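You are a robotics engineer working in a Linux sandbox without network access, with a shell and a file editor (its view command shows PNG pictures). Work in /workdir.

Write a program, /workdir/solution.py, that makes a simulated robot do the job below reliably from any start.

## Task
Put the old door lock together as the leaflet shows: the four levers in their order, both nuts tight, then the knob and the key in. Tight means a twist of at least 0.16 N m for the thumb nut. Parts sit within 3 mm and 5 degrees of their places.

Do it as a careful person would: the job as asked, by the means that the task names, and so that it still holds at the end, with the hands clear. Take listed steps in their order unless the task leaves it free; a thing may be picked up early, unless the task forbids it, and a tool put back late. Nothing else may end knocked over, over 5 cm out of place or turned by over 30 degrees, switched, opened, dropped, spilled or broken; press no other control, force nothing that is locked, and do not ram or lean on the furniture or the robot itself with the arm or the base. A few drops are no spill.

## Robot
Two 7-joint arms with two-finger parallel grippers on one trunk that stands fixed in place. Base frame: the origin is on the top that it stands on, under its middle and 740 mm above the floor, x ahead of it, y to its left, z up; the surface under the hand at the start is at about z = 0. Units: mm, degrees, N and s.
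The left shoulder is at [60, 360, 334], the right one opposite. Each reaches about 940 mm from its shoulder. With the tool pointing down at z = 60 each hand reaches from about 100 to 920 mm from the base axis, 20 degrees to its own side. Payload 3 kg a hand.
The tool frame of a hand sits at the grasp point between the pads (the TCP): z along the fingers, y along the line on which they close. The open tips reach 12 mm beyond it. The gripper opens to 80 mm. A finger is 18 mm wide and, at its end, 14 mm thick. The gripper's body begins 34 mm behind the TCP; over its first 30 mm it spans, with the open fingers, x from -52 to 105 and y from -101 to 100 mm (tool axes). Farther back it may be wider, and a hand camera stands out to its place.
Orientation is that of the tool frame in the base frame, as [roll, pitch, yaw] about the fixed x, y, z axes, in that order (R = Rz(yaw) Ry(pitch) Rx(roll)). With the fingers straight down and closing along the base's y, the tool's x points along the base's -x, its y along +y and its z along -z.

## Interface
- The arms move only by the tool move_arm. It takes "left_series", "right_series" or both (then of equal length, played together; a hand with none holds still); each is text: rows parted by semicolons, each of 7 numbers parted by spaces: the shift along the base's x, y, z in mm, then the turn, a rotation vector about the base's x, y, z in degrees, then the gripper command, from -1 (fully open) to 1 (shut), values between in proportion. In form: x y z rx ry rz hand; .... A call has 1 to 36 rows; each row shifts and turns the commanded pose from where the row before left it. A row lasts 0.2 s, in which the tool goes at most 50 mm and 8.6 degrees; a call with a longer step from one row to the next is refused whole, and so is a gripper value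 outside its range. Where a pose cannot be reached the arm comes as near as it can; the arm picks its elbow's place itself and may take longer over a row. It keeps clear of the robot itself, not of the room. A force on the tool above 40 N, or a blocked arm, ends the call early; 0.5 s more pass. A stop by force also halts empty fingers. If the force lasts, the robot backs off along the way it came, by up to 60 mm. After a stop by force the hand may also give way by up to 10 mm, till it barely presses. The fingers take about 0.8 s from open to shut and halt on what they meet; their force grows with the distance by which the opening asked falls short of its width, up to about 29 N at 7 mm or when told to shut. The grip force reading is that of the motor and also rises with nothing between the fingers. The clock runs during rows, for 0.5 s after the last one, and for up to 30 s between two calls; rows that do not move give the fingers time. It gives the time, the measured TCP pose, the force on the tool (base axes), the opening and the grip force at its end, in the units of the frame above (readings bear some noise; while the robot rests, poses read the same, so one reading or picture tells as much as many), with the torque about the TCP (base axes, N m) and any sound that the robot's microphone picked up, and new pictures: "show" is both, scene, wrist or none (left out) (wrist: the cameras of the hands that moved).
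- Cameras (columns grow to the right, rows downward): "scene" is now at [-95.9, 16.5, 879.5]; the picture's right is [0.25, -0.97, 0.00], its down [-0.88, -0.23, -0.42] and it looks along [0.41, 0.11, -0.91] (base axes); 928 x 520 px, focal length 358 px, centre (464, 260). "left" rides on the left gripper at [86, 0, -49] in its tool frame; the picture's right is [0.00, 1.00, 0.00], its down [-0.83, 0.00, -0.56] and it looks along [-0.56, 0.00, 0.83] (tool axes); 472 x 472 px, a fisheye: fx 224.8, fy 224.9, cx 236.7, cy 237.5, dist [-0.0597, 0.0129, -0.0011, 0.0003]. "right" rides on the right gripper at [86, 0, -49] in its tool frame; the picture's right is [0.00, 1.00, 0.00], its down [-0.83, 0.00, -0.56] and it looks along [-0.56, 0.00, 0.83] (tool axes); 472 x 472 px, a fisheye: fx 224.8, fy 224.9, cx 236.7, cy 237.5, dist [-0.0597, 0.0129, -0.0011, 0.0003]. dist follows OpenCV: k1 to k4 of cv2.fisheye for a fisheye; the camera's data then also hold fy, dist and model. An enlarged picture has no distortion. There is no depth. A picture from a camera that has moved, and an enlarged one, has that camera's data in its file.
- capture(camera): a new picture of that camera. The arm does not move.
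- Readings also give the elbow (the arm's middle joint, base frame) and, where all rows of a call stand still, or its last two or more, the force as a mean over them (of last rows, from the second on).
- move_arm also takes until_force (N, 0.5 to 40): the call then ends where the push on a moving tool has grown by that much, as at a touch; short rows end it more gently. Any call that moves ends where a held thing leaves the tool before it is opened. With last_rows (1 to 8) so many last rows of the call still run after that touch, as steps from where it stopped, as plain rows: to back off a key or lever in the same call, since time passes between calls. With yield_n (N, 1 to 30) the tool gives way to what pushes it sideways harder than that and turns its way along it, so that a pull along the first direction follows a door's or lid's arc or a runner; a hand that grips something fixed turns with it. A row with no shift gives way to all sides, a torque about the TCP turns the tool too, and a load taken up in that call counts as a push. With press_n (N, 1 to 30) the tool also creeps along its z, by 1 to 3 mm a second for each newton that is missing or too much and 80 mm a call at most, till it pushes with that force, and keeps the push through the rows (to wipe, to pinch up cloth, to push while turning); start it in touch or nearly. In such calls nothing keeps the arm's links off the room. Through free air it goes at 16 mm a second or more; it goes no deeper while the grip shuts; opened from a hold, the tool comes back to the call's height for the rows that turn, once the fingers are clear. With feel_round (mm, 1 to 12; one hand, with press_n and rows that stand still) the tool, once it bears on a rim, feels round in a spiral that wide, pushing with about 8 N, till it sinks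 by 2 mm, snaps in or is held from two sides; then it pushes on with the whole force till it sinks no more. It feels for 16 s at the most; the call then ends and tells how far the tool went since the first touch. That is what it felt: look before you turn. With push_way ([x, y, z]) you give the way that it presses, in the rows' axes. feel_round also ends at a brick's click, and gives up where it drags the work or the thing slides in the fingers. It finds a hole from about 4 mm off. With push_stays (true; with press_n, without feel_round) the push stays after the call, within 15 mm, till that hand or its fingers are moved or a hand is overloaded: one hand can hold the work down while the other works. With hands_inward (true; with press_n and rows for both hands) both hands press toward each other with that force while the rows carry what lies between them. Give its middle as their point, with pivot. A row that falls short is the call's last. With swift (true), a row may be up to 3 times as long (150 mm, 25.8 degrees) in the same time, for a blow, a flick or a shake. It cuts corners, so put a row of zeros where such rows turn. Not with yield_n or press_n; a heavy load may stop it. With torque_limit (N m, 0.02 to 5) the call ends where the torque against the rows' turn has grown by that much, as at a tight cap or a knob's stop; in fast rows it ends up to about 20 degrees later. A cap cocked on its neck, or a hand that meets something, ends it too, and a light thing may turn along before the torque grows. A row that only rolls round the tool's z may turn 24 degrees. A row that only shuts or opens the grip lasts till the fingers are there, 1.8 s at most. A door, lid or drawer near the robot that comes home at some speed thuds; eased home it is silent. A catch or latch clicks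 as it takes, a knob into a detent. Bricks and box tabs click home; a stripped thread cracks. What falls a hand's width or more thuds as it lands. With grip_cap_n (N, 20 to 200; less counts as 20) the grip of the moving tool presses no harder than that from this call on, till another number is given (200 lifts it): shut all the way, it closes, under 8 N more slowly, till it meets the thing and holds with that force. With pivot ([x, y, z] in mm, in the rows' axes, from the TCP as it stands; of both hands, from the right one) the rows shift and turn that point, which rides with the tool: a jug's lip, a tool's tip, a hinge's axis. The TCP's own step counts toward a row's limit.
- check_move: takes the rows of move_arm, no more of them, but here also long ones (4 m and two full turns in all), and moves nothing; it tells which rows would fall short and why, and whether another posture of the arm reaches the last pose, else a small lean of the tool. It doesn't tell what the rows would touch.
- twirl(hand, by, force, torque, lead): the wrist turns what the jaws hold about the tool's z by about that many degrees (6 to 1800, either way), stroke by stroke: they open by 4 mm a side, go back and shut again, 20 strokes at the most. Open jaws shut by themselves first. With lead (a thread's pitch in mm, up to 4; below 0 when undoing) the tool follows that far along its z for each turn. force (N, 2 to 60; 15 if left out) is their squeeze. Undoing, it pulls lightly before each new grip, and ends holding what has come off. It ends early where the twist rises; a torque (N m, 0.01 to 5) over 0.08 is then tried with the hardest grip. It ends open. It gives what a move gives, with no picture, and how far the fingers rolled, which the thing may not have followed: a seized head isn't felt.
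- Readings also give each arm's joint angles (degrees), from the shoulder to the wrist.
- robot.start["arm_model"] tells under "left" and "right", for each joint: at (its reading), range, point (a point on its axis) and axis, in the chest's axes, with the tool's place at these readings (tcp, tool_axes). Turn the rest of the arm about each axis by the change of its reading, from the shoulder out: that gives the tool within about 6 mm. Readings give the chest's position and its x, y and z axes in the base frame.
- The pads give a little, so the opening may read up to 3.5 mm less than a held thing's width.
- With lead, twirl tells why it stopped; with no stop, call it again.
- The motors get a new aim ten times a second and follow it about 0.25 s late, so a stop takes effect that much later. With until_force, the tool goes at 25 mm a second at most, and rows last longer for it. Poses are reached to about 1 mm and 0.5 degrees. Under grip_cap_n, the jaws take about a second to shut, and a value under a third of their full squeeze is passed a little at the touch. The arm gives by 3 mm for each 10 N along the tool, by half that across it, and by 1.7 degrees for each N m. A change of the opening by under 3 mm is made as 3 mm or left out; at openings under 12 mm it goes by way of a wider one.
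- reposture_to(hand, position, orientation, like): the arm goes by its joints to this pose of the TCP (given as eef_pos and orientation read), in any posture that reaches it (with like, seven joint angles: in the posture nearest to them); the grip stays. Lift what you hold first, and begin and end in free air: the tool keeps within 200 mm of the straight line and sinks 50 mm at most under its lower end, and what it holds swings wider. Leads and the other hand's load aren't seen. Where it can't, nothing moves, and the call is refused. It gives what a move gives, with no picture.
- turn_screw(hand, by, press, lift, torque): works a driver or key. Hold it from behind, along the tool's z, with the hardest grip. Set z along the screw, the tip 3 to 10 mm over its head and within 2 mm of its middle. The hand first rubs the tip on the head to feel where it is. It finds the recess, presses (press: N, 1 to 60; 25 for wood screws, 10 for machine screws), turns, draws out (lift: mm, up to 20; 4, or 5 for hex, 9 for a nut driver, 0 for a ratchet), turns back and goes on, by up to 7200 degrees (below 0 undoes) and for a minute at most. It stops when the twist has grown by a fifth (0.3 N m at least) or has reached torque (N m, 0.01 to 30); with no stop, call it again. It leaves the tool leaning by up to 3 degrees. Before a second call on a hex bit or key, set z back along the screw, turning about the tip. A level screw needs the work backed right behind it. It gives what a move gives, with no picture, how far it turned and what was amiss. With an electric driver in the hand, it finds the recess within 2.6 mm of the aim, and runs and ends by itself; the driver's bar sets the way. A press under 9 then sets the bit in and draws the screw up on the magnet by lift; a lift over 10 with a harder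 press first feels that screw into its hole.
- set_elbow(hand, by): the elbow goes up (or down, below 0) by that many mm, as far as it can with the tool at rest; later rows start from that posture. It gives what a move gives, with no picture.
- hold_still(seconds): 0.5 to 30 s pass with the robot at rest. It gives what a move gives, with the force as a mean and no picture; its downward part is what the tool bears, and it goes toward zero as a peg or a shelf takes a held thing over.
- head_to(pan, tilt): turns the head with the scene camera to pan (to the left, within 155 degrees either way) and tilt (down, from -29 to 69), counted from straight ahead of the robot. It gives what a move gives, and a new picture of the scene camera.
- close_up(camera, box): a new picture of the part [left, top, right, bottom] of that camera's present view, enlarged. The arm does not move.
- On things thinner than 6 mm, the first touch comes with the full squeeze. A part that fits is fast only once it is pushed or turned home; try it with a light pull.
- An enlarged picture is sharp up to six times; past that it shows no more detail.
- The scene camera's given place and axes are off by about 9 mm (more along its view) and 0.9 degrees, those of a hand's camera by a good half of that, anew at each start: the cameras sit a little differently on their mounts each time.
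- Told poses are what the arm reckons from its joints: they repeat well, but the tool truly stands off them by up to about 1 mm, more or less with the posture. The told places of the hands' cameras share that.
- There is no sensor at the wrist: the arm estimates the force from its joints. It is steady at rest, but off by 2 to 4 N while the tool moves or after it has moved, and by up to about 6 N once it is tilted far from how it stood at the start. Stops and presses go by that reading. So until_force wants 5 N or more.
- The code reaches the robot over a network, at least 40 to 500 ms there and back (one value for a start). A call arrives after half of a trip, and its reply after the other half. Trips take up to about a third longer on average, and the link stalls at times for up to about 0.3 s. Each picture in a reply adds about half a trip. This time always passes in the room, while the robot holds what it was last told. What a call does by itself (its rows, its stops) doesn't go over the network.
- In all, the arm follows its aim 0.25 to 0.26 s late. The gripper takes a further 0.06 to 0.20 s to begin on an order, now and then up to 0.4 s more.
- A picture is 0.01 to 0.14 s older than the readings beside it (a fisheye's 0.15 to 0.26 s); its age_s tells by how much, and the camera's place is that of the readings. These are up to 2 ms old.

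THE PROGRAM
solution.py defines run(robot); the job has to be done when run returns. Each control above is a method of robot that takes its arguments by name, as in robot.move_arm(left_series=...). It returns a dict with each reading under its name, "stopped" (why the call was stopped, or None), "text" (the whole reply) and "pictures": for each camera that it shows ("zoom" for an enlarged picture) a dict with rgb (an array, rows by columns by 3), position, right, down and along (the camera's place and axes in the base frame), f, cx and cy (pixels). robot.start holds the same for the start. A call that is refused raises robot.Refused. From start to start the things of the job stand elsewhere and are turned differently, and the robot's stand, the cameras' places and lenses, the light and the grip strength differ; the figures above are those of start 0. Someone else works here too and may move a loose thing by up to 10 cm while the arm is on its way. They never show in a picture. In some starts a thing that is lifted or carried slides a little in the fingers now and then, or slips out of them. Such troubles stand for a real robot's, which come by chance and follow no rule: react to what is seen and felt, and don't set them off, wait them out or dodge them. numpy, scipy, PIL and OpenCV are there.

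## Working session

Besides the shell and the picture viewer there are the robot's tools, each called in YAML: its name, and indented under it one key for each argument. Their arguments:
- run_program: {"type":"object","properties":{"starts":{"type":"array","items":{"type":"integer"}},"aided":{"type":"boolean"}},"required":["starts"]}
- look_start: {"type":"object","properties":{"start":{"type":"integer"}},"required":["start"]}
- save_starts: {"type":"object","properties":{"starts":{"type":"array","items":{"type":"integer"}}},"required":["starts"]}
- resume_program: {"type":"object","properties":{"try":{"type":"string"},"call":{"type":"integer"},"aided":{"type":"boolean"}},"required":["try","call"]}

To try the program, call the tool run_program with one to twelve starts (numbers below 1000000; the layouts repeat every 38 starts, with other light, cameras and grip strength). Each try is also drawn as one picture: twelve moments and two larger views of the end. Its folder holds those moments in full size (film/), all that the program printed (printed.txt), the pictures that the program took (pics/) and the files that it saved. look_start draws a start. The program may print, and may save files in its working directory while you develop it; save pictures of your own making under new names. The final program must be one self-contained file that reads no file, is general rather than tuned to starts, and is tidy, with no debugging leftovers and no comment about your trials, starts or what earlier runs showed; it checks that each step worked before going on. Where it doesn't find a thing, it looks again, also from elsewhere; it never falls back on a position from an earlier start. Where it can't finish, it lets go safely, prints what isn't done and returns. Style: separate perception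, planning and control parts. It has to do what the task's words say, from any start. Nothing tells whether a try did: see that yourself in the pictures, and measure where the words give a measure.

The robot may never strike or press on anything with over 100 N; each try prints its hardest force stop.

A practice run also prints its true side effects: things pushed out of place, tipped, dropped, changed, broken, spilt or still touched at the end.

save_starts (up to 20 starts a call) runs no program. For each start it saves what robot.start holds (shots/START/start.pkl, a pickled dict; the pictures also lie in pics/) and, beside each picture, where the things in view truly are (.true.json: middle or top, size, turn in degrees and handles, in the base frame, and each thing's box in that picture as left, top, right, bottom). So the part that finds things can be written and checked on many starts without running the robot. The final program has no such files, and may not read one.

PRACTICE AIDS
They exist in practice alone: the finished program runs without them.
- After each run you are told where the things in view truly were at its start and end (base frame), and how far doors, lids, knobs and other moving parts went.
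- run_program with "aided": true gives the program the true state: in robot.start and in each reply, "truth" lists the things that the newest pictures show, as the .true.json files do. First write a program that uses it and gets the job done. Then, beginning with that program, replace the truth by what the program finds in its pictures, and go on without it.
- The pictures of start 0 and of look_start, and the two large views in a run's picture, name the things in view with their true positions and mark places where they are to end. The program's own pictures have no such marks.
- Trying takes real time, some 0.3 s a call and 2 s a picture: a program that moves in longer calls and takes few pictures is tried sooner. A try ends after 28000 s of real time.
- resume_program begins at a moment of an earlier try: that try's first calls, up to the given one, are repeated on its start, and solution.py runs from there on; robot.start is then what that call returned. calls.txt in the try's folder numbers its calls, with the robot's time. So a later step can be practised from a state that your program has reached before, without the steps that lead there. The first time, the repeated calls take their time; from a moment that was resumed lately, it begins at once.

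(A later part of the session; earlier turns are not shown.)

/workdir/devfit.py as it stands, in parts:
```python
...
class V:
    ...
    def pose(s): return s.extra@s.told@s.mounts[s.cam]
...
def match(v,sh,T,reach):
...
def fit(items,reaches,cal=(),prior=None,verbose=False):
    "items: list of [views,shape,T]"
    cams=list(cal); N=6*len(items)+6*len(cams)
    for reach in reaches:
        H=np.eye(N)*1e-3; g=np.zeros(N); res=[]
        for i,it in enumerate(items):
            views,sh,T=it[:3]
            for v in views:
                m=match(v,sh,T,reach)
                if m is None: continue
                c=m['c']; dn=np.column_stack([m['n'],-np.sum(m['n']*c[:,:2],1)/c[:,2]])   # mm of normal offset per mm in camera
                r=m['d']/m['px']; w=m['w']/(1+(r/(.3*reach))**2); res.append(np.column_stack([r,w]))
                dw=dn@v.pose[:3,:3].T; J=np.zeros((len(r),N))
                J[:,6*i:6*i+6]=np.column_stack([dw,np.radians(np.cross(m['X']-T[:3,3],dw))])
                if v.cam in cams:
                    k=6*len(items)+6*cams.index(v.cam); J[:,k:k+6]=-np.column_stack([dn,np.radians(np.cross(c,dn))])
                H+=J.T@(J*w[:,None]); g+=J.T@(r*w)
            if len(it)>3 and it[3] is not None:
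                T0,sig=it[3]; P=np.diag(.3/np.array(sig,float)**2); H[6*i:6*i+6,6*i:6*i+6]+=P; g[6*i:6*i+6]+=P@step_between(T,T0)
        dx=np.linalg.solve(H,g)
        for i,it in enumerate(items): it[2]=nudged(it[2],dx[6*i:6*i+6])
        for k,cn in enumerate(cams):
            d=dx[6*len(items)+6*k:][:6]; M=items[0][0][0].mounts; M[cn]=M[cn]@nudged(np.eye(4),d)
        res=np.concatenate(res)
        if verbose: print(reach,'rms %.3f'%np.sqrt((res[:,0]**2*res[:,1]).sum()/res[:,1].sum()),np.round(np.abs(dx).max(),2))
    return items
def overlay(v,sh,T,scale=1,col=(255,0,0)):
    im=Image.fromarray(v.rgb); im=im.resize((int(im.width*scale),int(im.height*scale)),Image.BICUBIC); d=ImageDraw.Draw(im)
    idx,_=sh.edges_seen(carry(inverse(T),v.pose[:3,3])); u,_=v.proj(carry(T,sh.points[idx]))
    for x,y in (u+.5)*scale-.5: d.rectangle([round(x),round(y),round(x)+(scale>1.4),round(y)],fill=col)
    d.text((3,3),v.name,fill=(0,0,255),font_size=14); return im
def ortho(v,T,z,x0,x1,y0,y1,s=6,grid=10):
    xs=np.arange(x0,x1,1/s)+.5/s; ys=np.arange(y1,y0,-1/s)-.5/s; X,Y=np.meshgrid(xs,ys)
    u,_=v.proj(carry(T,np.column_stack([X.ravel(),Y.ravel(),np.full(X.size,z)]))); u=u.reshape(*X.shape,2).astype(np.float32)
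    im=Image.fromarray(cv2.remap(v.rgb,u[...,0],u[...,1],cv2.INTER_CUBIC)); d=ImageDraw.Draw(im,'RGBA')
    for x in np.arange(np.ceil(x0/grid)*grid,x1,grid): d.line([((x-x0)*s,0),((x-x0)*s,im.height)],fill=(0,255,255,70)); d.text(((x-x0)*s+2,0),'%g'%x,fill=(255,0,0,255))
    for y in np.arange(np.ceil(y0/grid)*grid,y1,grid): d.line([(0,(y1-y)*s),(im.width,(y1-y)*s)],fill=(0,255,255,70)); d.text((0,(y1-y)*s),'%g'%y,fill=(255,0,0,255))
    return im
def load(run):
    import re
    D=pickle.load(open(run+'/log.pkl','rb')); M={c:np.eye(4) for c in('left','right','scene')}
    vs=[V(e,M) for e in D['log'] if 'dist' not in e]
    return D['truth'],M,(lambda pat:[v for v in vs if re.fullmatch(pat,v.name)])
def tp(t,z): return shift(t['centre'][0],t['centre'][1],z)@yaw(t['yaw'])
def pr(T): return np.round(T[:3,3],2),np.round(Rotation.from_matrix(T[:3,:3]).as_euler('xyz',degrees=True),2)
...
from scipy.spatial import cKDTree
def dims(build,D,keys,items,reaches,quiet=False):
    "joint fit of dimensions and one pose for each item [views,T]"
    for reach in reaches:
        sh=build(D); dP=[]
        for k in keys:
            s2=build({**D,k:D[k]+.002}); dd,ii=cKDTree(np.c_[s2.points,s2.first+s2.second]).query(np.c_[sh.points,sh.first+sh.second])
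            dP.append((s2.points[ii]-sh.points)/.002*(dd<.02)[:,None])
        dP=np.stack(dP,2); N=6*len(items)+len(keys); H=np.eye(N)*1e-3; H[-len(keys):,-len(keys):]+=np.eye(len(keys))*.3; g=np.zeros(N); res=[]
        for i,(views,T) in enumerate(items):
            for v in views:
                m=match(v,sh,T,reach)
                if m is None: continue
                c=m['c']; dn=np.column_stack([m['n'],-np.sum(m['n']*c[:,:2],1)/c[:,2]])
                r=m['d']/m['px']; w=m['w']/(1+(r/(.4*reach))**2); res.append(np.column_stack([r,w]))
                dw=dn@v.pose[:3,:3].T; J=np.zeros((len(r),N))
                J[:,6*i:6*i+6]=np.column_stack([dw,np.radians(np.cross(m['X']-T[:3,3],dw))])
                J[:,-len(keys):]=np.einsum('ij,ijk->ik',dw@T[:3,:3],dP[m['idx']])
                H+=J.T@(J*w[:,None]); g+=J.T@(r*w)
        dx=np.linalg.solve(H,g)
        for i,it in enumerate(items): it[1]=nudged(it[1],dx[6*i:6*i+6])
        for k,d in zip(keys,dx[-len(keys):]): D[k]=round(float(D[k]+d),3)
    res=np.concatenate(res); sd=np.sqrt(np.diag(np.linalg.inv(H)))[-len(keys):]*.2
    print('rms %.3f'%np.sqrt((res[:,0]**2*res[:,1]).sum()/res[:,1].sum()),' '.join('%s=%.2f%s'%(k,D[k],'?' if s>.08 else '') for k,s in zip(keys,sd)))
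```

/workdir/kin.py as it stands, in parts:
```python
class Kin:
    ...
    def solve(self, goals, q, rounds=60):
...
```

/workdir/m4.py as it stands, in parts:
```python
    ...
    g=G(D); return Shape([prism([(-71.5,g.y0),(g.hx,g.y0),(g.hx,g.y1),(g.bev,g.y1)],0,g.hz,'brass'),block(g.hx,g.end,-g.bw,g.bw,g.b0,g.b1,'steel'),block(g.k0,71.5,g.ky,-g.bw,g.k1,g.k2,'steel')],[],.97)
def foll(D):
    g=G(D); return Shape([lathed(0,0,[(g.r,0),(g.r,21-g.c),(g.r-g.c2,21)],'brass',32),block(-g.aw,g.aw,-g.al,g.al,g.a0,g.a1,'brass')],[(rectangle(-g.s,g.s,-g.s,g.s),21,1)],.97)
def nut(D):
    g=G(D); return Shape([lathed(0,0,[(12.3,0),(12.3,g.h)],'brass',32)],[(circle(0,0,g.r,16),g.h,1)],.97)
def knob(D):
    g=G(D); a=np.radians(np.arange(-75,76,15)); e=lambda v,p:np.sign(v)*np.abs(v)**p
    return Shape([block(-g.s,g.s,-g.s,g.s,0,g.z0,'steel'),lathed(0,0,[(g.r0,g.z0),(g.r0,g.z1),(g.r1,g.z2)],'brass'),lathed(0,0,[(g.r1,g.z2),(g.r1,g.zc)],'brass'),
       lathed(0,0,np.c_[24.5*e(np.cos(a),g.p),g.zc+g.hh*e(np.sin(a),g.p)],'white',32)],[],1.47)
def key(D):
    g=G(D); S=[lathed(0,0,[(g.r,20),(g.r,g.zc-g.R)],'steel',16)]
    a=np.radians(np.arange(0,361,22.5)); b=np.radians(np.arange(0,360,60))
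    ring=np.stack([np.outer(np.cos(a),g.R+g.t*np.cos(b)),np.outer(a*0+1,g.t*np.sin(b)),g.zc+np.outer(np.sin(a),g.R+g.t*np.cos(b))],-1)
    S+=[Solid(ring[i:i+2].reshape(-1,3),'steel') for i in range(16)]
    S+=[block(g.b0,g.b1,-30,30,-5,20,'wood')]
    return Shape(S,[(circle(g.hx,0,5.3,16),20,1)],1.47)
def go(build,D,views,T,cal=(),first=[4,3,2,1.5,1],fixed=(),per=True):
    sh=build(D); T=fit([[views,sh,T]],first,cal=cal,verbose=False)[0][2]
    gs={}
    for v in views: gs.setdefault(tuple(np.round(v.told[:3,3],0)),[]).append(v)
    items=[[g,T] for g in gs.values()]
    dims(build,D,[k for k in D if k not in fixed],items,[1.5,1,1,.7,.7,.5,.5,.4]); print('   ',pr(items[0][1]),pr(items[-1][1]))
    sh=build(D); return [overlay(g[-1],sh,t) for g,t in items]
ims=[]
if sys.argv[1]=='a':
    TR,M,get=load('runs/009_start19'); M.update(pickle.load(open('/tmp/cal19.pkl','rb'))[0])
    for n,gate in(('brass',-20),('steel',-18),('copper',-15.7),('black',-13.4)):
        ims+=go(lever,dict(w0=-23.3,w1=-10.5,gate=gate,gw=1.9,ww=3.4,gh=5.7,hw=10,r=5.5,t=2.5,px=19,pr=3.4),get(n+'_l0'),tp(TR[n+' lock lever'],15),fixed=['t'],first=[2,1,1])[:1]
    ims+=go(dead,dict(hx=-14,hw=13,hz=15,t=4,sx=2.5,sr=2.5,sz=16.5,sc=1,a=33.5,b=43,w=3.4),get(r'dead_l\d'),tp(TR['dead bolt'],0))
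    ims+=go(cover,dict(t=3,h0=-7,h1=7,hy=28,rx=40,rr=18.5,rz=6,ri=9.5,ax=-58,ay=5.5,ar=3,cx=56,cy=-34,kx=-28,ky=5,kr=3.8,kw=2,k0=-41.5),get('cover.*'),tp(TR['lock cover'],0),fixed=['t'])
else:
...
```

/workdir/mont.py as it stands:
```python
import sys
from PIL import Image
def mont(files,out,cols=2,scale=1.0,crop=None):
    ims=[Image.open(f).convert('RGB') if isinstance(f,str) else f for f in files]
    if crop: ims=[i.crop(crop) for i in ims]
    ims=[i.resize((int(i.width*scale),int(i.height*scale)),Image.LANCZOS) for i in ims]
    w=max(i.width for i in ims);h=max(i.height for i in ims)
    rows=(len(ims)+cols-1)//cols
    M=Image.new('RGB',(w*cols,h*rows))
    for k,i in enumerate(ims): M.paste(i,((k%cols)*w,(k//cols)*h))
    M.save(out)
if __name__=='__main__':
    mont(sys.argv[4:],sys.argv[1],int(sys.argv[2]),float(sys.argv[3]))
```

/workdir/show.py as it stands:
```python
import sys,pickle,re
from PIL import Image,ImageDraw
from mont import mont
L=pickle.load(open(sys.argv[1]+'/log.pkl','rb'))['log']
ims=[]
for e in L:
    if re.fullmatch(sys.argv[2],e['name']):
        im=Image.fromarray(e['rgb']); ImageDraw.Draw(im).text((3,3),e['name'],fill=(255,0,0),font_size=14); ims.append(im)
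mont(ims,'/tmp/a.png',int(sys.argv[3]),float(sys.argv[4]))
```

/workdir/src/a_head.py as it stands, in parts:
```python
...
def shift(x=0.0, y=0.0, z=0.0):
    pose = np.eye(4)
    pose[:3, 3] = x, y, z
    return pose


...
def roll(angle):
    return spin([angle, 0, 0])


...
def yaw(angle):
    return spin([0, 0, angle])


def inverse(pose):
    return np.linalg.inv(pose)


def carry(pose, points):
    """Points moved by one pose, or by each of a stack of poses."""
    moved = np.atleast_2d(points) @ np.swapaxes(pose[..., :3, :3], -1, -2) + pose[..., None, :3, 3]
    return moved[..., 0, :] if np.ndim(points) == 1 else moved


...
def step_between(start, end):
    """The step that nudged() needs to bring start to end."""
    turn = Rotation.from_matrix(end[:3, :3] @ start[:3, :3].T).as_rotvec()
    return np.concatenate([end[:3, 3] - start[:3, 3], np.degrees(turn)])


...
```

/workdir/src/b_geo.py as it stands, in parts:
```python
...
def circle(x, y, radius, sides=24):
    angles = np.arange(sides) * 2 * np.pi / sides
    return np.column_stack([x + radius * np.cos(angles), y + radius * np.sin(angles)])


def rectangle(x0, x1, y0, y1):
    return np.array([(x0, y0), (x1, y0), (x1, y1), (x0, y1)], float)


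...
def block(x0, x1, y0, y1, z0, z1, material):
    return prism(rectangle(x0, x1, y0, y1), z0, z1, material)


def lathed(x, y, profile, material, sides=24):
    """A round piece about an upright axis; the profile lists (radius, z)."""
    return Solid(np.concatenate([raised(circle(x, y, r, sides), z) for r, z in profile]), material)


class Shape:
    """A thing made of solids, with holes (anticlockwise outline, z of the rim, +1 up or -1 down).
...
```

run_program:
  starts: [19]

```text
start 19: the program ran to its end; ended at 205 s after 137 calls; force stops 0; side effects: none; picture: runs/011_start19/film.png
truly, at the start (base frame, mm): dead bolt middle [499.0, 318.0, 8.0], turned -164.0 degrees; brass lock lever middle [316.0, 447.0, 16.0], turned -17.0 degrees; steel lock lever middle [286.0, 352.0, 16.0], turned -17.0 degrees; copper lock lever middle [331.0, 495.0, 16.0], turned -17.0 degrees; black lock lever middle [301.0, 399.0, 16.0], turned -17.0 degrees; latch bolt middle [172.0, 2.0, 6.0], turned 137.0 degrees; brass follower middle [255.0, 15.0, 11.0], turned 19.0 degrees; lock cover middle [136.0, -113.0, 9.0], turned -73.0 degrees; white door knob middle [440.0, -149.0, 33.0], turned -43.0 degrees; iron door key middle [418.0, -289.0, 43.0], turned -82.0 degrees; thumb nut middle [303.0, -164.0, 8.0], turned 20.0 degrees; thumb nut middle [275.0, -253.0, 8.0], turned 50.0 degrees; leaflet middle [620.0, -22.0, 133.0], turned -100.0 degrees; lock case middle [350.0, 50.0, 30.0], turned -90.0 degrees; knob block middle [411.0, -241.0, 13.0], turned -82.0 degrees; lock parts board middle [296.0, 375.0, 8.0], turned -107.0 degrees
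truly, at the end (base frame, mm): dead bolt middle [499.0, 318.0, 8.0], turned -164.0 degrees; brass lock lever middle [316.0, 447.0, 16.0], turned -17.0 degrees; steel lock lever middle [286.0, 352.0, 16.0], turned -17.0 degrees; copper lock lever middle [331.0, 495.0, 16.0], turned -17.0 degrees; black lock lever middle [301.0, 399.0, 16.0], turned -17.0 degrees; latch bolt middle [172.0, 2.0, 6.0], turned 137.0 degrees; brass follower middle [255.0, 15.0, 11.0], turned 19.0 degrees; lock cover middle [136.0, -113.0, 9.0], turned -73.0 degrees; white door knob middle [440.0, -149.0, 33.0], turned -43.0 degrees; iron door key middle [418.0, -289.0, 43.0], turned -82.0 degrees; thumb nut middle [303.0, -164.0, 8.0], turned 20.0 degrees; thumb nut middle [275.0, -253.0, 8.0], turned 50.0 degrees; lock case middle [350.0, 50.0, 30.0], turned -90.0 degrees; lock parts board middle [296.0, 375.0, 8.0], turned -107.0 degrees; leaflet middle [620.0, -22.0, 133.0], turned -100.0 degrees; knob block middle [411.0, -241.0, 13.0], turned -82.0 degrees
rep right dt 2.9 [ 0.   0.4 -0.5] [-0.3 -0.1 -0. ] [ 42.  -1.  -0. 158.  -0.  22.  42.] [32.5, -0.4, 9.4, 158.1, -0.5, 22.4, 42.4] None
plain mean [-0.16  0.09  0.13 -0.2  -0.08 -0.  ] sd [0.2  0.27 0.17 0.   0.04 0.  ]
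zeros mean [-0.05 -0.06  0.02 -0.2  -0.1  -0.  ] sd [0.21 0.33 0.29 0.   0.   0.  ]
slow mean [-0.21 -0.28 -0.11 -0.2  -0.1  -0.  ] sd [0.45 0.4  0.25 0.   0.   0.  ]
dither mean [-0.19 -0.36 -0.38 -0.2  -0.1  -0.  ] sd [0.25 0.16 0.17 0.   0.   0.  ]
ditherz mean [-0.13 -0.62 -0.37 -0.2  -0.1  -0.  ] sd [0.21 0.26 0.14 0.   0.   0.  ]
down mean [-0.18 -0.67 -0.36 -0.2  -0.1  -0.  ] sd [0.11 0.24 0.3  0.   0.   0.  ]
downslow mean [-0.1  -0.3   1.18 -0.2  -0.1  -0.  ] sd [0.12 0.17 0.7  0.   0.   0.  ]
downforce mean [-0.08 -0.44  2.19 -0.2  -0.1  -0.  ] sd [0.19 0.3  0.1  0.   0.   0.  ]
rep right dt 2.0 [-0.4  0.5  0. ] [-0.1 -0.1  0.2] [ 60.  24.   0. 120.   0.  36.  60.] [60.9, 24.4, -0.4, 119.4, 0.0, 36.3, 60.2] None
plain mean [ 0.04 -0.1   0.09  0.   -0.1   0.2 ] sd [0.17 0.33 0.11 0.   0.   0.  ]
zeros mean [-0.26 -0.26 -0.22  0.   -0.1   0.2 ] sd [0.13 0.37 0.22 0.   0.   0.  ]
slow mean [ 0.45 -0.31 -0.24  0.02 -0.1   0.2 ] sd [0.12 0.36 0.26 0.04 0.   0.  ]
dither mean [ 0.57 -0.25 -0.07  0.   -0.1   0.2 ] sd [0.24 0.24 0.1  0.   0.   0.  ]
ditherz mean [ 0.28 -0.16 -0.07  0.   -0.1   0.2 ] sd [0.33 0.25 0.14 0.   0.   0.  ]
down mean [ 0.26 -0.25 -0.17  0.   -0.1   0.2 ] sd [0.35 0.22 0.2  0.   0.   0.  ]
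downslow mean [ 0.39  0.17  1.01  0.   -0.1   0.2 ] sd [0.28 0.12 0.63 0.   0.   0.  ]
downforce mean [ 0.31 -0.12  1.84  0.   -0.1   0.2 ] sd [0.16 0.21 0.09 0.   0.   0.  ]
```

```bash
cd /workdir; python3 show.py runs/010_start19 '(foll|dead|latch|knob|key|nut)_.\d' 7 0.55
```

```text
(no output)
```

View /tmp/a.png

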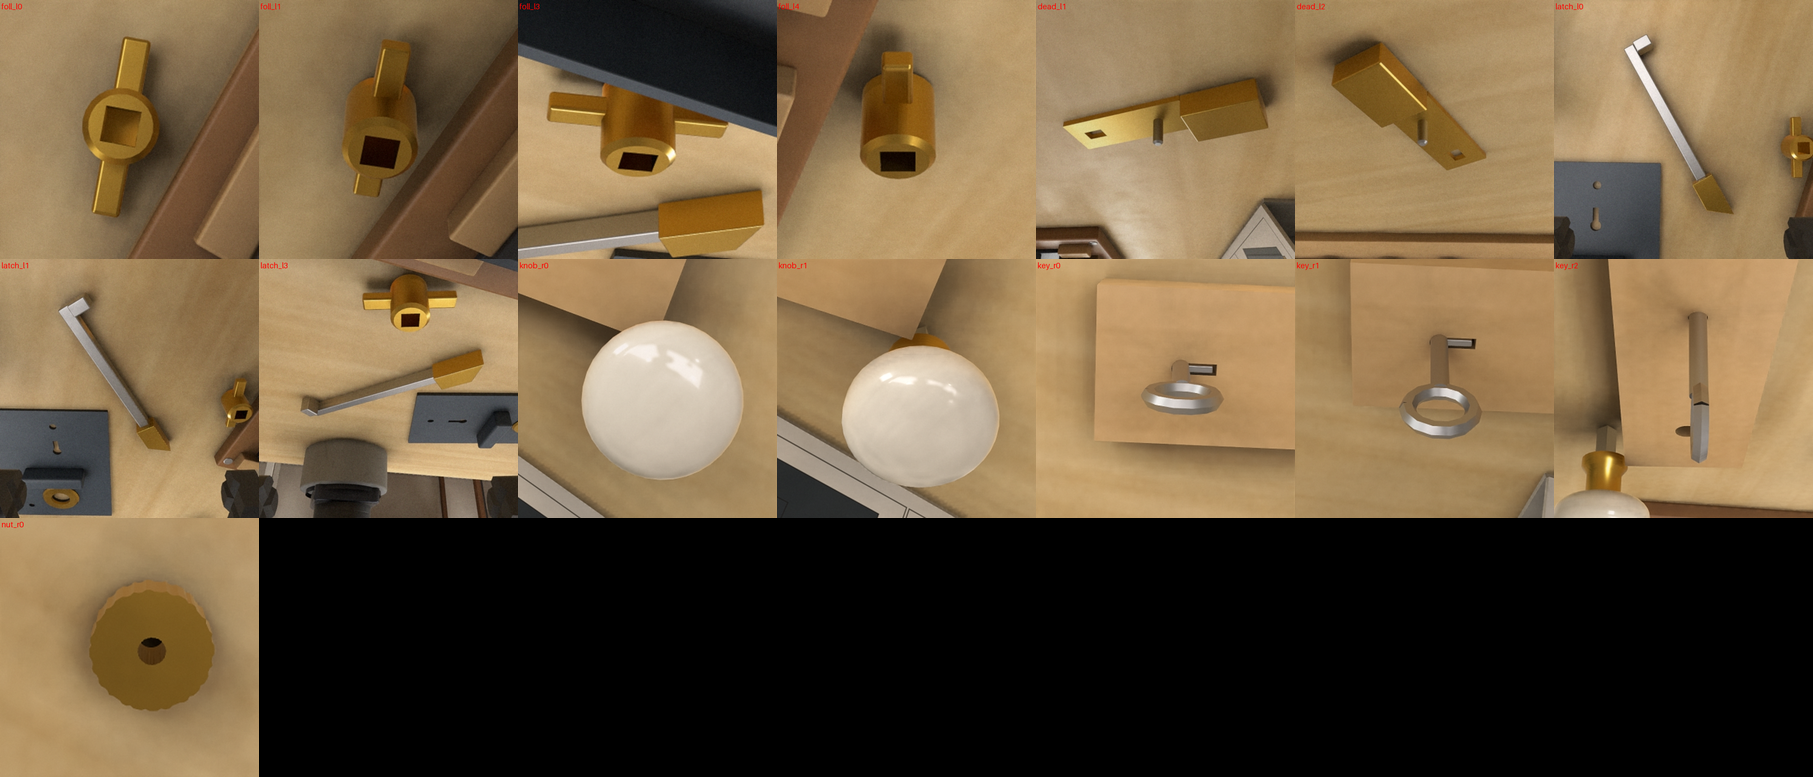

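```bash
cd /workdir; cat > m5.py <<'E'
import sys; sys.argv=['','x']
src=open('m4.py').read().split("ims=[]")[0]; exec(src)
TR,M,get=load('runs/010_start19'); M.update(pickle.load(open('/tmp/cal19.pkl','rb'))[0])
def go2(build,D,views,T,fixed=(),first=[3,2,1.5,1],sig=[5,5,.2,.2,.2,5],joint=False):
    sh=build(D); T=fit([[views,sh,T,(T,sig)]],first)[0][2]; print(pr(T))
    gs={}
    for v in views: gs.setdefault(0 if joint else tuple(np.round(v.told[:3,3],0)),[]).append(v)
    items=[[g,T] for g in gs.values()]
    dims(build,D,[k for k in D if k not in fixed],items,[1.2,1,1,.7,.7,.5,.5,.4]); print('   ',[pr(t) for g,t in items][-2:])
    sh=build(D); return [overlay(v,sh,t) for g,t in items for v in g[-(4 if joint else 1):]]
ims=[]
ims+=go2(foll,dict(r=9.2,c=1.5,c2=1.5,aw=3.2,al=22,a0=7,a1=12,s=4.2),get('foll_l[014]'),tp(TR['brass follower'],0),fixed=['al'])
ims+=go2(dead,dict(hx=-14.6,hw=13,hz=12,t=3,sx=2,sr=2.5,sz=16.5,sc=1,a=33,b=43,w=3.5),get('dead_l.'),tp(TR['dead bolt'],0))
ims+=go2(latch,dict(y0=-8,y1=8,hx=-39,bev=-59.6,hz=12,end=71.5,bw=4,b0=0.2,b1=8,k0=63.8,ky=-15.8,k1=0.1,k2=12),get('latch.*'),tp(TR['latch bolt'],0)@shift(0,4,0),fixed=['end'])
ims+=go2(nut,dict(h=15,r=2.6),get('nut.*'),shift(275,-253,0),fixed=['h'])
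ims+=go2(key,dict(r=3.2,zc=62.5,R=12,t=2.5,b0=-128,b1=32,hx=-88),get('key.*'),tp(TR['iron door key'],5),joint=True)
k=get('key_r2')[0]; 
ims+=go2(knob,dict(s=3.7,z0=20,z1=24,z2=28,r0=11.5,r1=8.7,zc=52,hh=13,p=.9),get('knob.*|key_r2'),tp(TR['white door knob'],0),joint=True)
mont(ims,'/tmp/a.png',5,.8)
E
OPENBLAS_NUM_THREADS=1 python3 m5.py
```

```text
(array([255.27,  15.31,   0.26]), array([-1.000e-02, -1.600e-01,  1.953e+01]))
rms 0.065 r=9.19 c=1.63 c2=1.54 aw=3.29 a0=5.00? a1=10.26? s=4.21
    [(array([257.14,  12.55,  -3.35]), array([-0.44, -0.39, 19.57])), (array([253.4 ,  20.52,  -3.44]), array([ 0.36, -0.26, 20.08]))]
(array([ 4.9936e+02,  3.1793e+02, -2.0000e-02]), array([  -0.18,    0.  , -163.04]))
rms 0.084 hx=-13.95 hw=13.12 hz=11.47 t=2.90 sx=2.11 sr=2.50 sz=16.43 sc=1.02 a=33.14? b=42.93? w=3.54
    [(array([ 4.9941e+02,  3.1696e+02, -4.5000e-01]), array([  -0.42,   -0.21, -163.8 ])), (array([497.21, 318.64,  -1.61]), array([  -0.38,   -0.61, -162.34]))]
(array([ 1.6889e+02, -7.9000e-01, -2.0000e-02]), array([5.0000e-02, 1.0000e-01, 1.3715e+02]))
rms 0.108 y0=-8.10 y1=7.47 hx=-38.52 bev=-59.50? hz=11.84 bw=3.73 b0=-0.18 b1=7.54 k0=64.52 ky=-15.62 k1=-0.23? k2=11.91?
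    [(array([167.37,  -1.91,  -0.7 ]), array([  1.09,  -0.53, 136.23])), (array([167.12,  -2.22,  -1.15]), array([  0.47,   0.15, 137.39]))]
(array([ 2.7456e+02, -2.5144e+02,  1.0000e-02]), array([ 0.03, -0.07,  0.3 ]))
rms 0.104 r=2.83
    [(array([ 274.78, -251.37,    0.89]), array([ 0.91, -2.16, -1.77]))]
(array([ 417.24, -288.07,    4.75]), array([-4.000e-02,  2.300e-01, -8.182e+01]))
rms 0.143 r=3.20 zc=62.79? R=11.57 t=2.64 b0=-127.57? b1=32.30 hx=-88.17?
    [(array([ 417.22, -287.75,    4.58]), array([  0.1 ,   0.32, -81.83]))]
(array([ 4.3897e+02, -1.4783e+02,  1.4000e-01]), array([-4.000e-02,  1.700e-01, -4.529e+01]))
rms 0.139 s=3.74 z0=17.99? z1=22.38? z2=27.10? r0=11.69 r1=8.82 zc=51.65? hh=11.89? p=0.67
    [(array([ 438.57, -148.1 ,    0.85]), array([ -0.59,   0.2 , -43.33]))]
```

View /tmp/a.png

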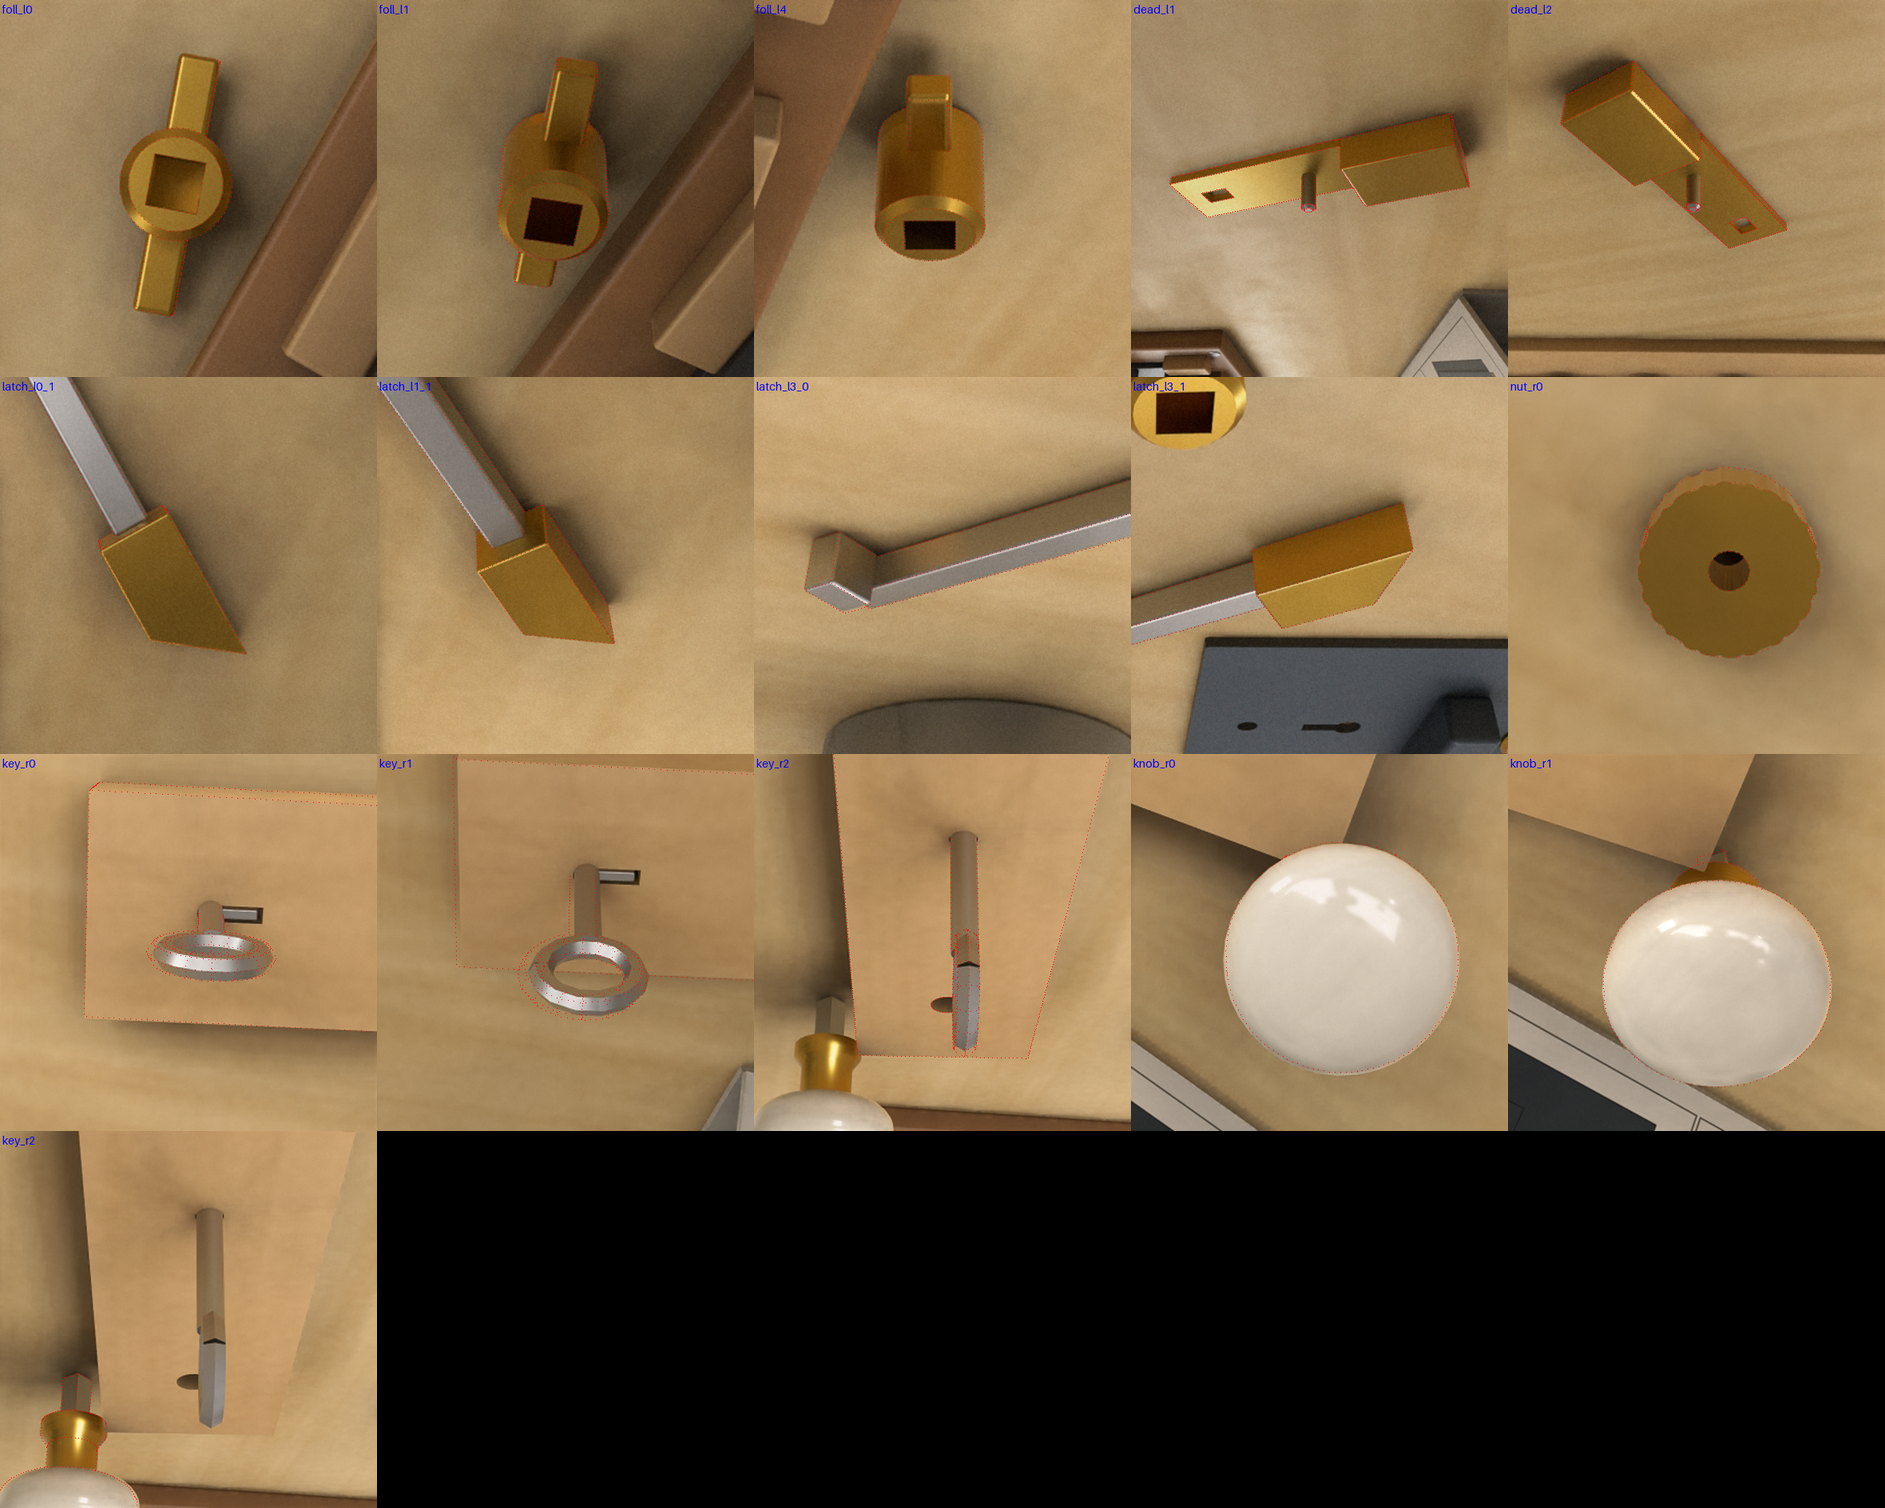

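```bash
cd /workdir; python3 - <<'E'
s=open('devfit.py').read()
s=s.replace("def dims(build,D,keys,items,reaches,quiet=False):","def dims(build,D,keys,items,reaches,quiet=False,prior=None):")
s=s.replace("""                H+=J.T@(J*w[:,None]); g+=J.T@(r*w)
        dx=np.linalg.solve(H,g)
        for i,it in enumerate(items): it[1]""","""                H+=J.T@(J*w[:,None]); g+=J.T@(r*w)
            if prior is not None:
                P=np.diag(.3/np.array(prior[1],float)**2); H[6*i:6*i+6,6*i:6*i+6]+=P; g[6*i:6*i+6]+=P@step_between(T,prior[0])
        dx=np.linalg.solve(H,g)
        for i,it in enumerate(items): it[1]""")
open('devfit.py','w').write(s)
s=open('m5.py').read().split('ims=[]\nims+=')[0]
s=s.replace("sh=build(D); T=fit","T0=T; sh=build(D); T=fit").replace("[1.2,1,1,.7,.7,.5,.5,.4])","[1.2,1,1,.7,.7,.5,.5,.4],prior=(T0,[5,5,.05,.1,.1,5]))")
s+='''
def foll(D):
    g=G(D); return Shape([lathed(0,0,[(g.r,0),(g.r,g.h-g.c),(g.r-g.c2,g.h)],'brass',32),block(-g.aw,g.aw,-g.al,g.al,g.a0,g.a1,'brass')],[(rectangle(-g.s,g.s,-g.s,g.s),g.h,1)],.97)
def dead(D):
    g=G(D); return Shape([block(-g.L,g.hx,-g.hw,g.hw,0,g.hz,'brass'),block(g.hx,g.L,-g.hw,g.hw,0,g.t,'brass'),lathed(g.sx,0,[(g.sr,g.t),(g.sr,g.sz-g.sc),(g.sr-g.sc,g.sz)],'steel',16)],[(rectangle(g.a,g.b,-g.w,g.w),g.t,1)],.97)
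def nut(D):
    g=G(D); return Shape([lathed(0,0,[(g.R,0),(g.R,g.h)],'brass',32)],[(circle(0,0,g.r,16),g.h,1)],.97)
ims=[]
go2(foll,dict(h=21,r=9.,c=1.5,c2=1.5,aw=3.2,al=22,a0=5,a1=10,s=4.1),get('foll_l[014]')+get('latch_l3'),tp(TR['brass follower'],0))
go2(dead,dict(L=50,hx=-14,hw=13,hz=11.5,t=3,sx=2,sr=2.5,sz=16.5,sc=1,a=33,b=43,w=3.5),get('dead_l.'),tp(TR['dead bolt'],0))
go2(latch,dict(y0=-7.8,y1=7.8,hx=-38.5,bev=-59.6,hz=12,end=71.5,bw=3.75,b0=0.1,b1=7.6,k0=64.5,ky=-15.5,k1=0.1,k2=12),get('latch.*'),tp(TR['latch bolt'],0)@shift(0,4,0),fixed=['end','b0','k1'])
go2(nut,dict(h=15,r=2.8,R=12.3),get('nut.*'),shift(275,-252,0),fixed=['h'])
ims+=go2(key,dict(r=3.2,zc=62.5,R=10.5,t=2.3,b0=-128,b1=32,hx=-88),get('key.*'),tp(TR['iron door key'],5),joint=True)
T=shift(417.22,-287.75,4.6)@yaw(-81.83)
ims+=[ortho(get('key_r1')[0],T@roll(90),0,-20,20,15,80,7,5)]
TR,M,get=load('runs/006_start16')
v=get('knob1'); D=dict(s=3.74,z0=19,z1=22.4,z2=27,r0=11.7,r1=8.8,zc=52,hh=12.5,p=.75)
def best(sh,v,T):
    R=[]
    for dx in(-6,0,6):
      for dy in(-6,0,6):
        for a in(0,30,60):
            t=fit([[v,sh,shift(dx,dy)@T@yaw(a),(T,[9,9,2,.5,.5,90])]],[5,3,2,1,.5])[0][2]; m=match(v[0],sh,t,.3); R.append(((m['G0']/(m['G0']+3)).mean(),t))
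    return max(R,key=lambda r:r[0])[1]
T=best(knob(D),v,tp(TR['white door knob'],0)); print(pr(T)); ims.append(overlay(v[0],knob(D),T))
e=carry(inverse(T),v[0].pose[:3,3]); print(e)
it=[[v,T]]; dims(knob,D,list(D),it,[1.5,1,1,.7,.5,.5],prior=(T,[1,1,1,.3,.3,5])); ims.append(overlay(v[0],knob(D),it[0][1]))
mont(ims,'/tmp/a.png',3,1.1)
'''
open('m5.py','w').write(s)
E
OPENBLAS_NUM_THREADS=1 python3 m5.py | grep -v array
```

```text
rms 0.079 h=20.26 r=9.05 c=1.56 c2=1.49 aw=3.11 al=21.92 a0=4.90 a1=9.67 s=4.13
rms 0.087 L=49.92 hx=-13.97 hw=13.01 hz=11.26 t=2.87 sx=1.98 sr=2.48 sz=16.29 sc=1.03 a=33.02? b=42.83? w=3.51
rms 0.118 y0=-8.09 y1=7.67 hx=-38.57 bev=-59.31 hz=11.64 bw=3.75 b1=7.62 k0=64.33 ky=-15.69 k2=11.82
rms 0.132 r=2.85 R=12.34
rms 0.129 r=3.20 zc=62.54 R=10.55 t=2.72 b0=-128.00? b1=32.43 hx=-88.08?
[195.07631277 -27.81752287 150.58625733]
rms 0.093 s=3.69 z0=18.88? z1=22.16? z2=27.70? r0=11.88 r1=8.95 zc=52.05? hh=12.69? p=0.78
```

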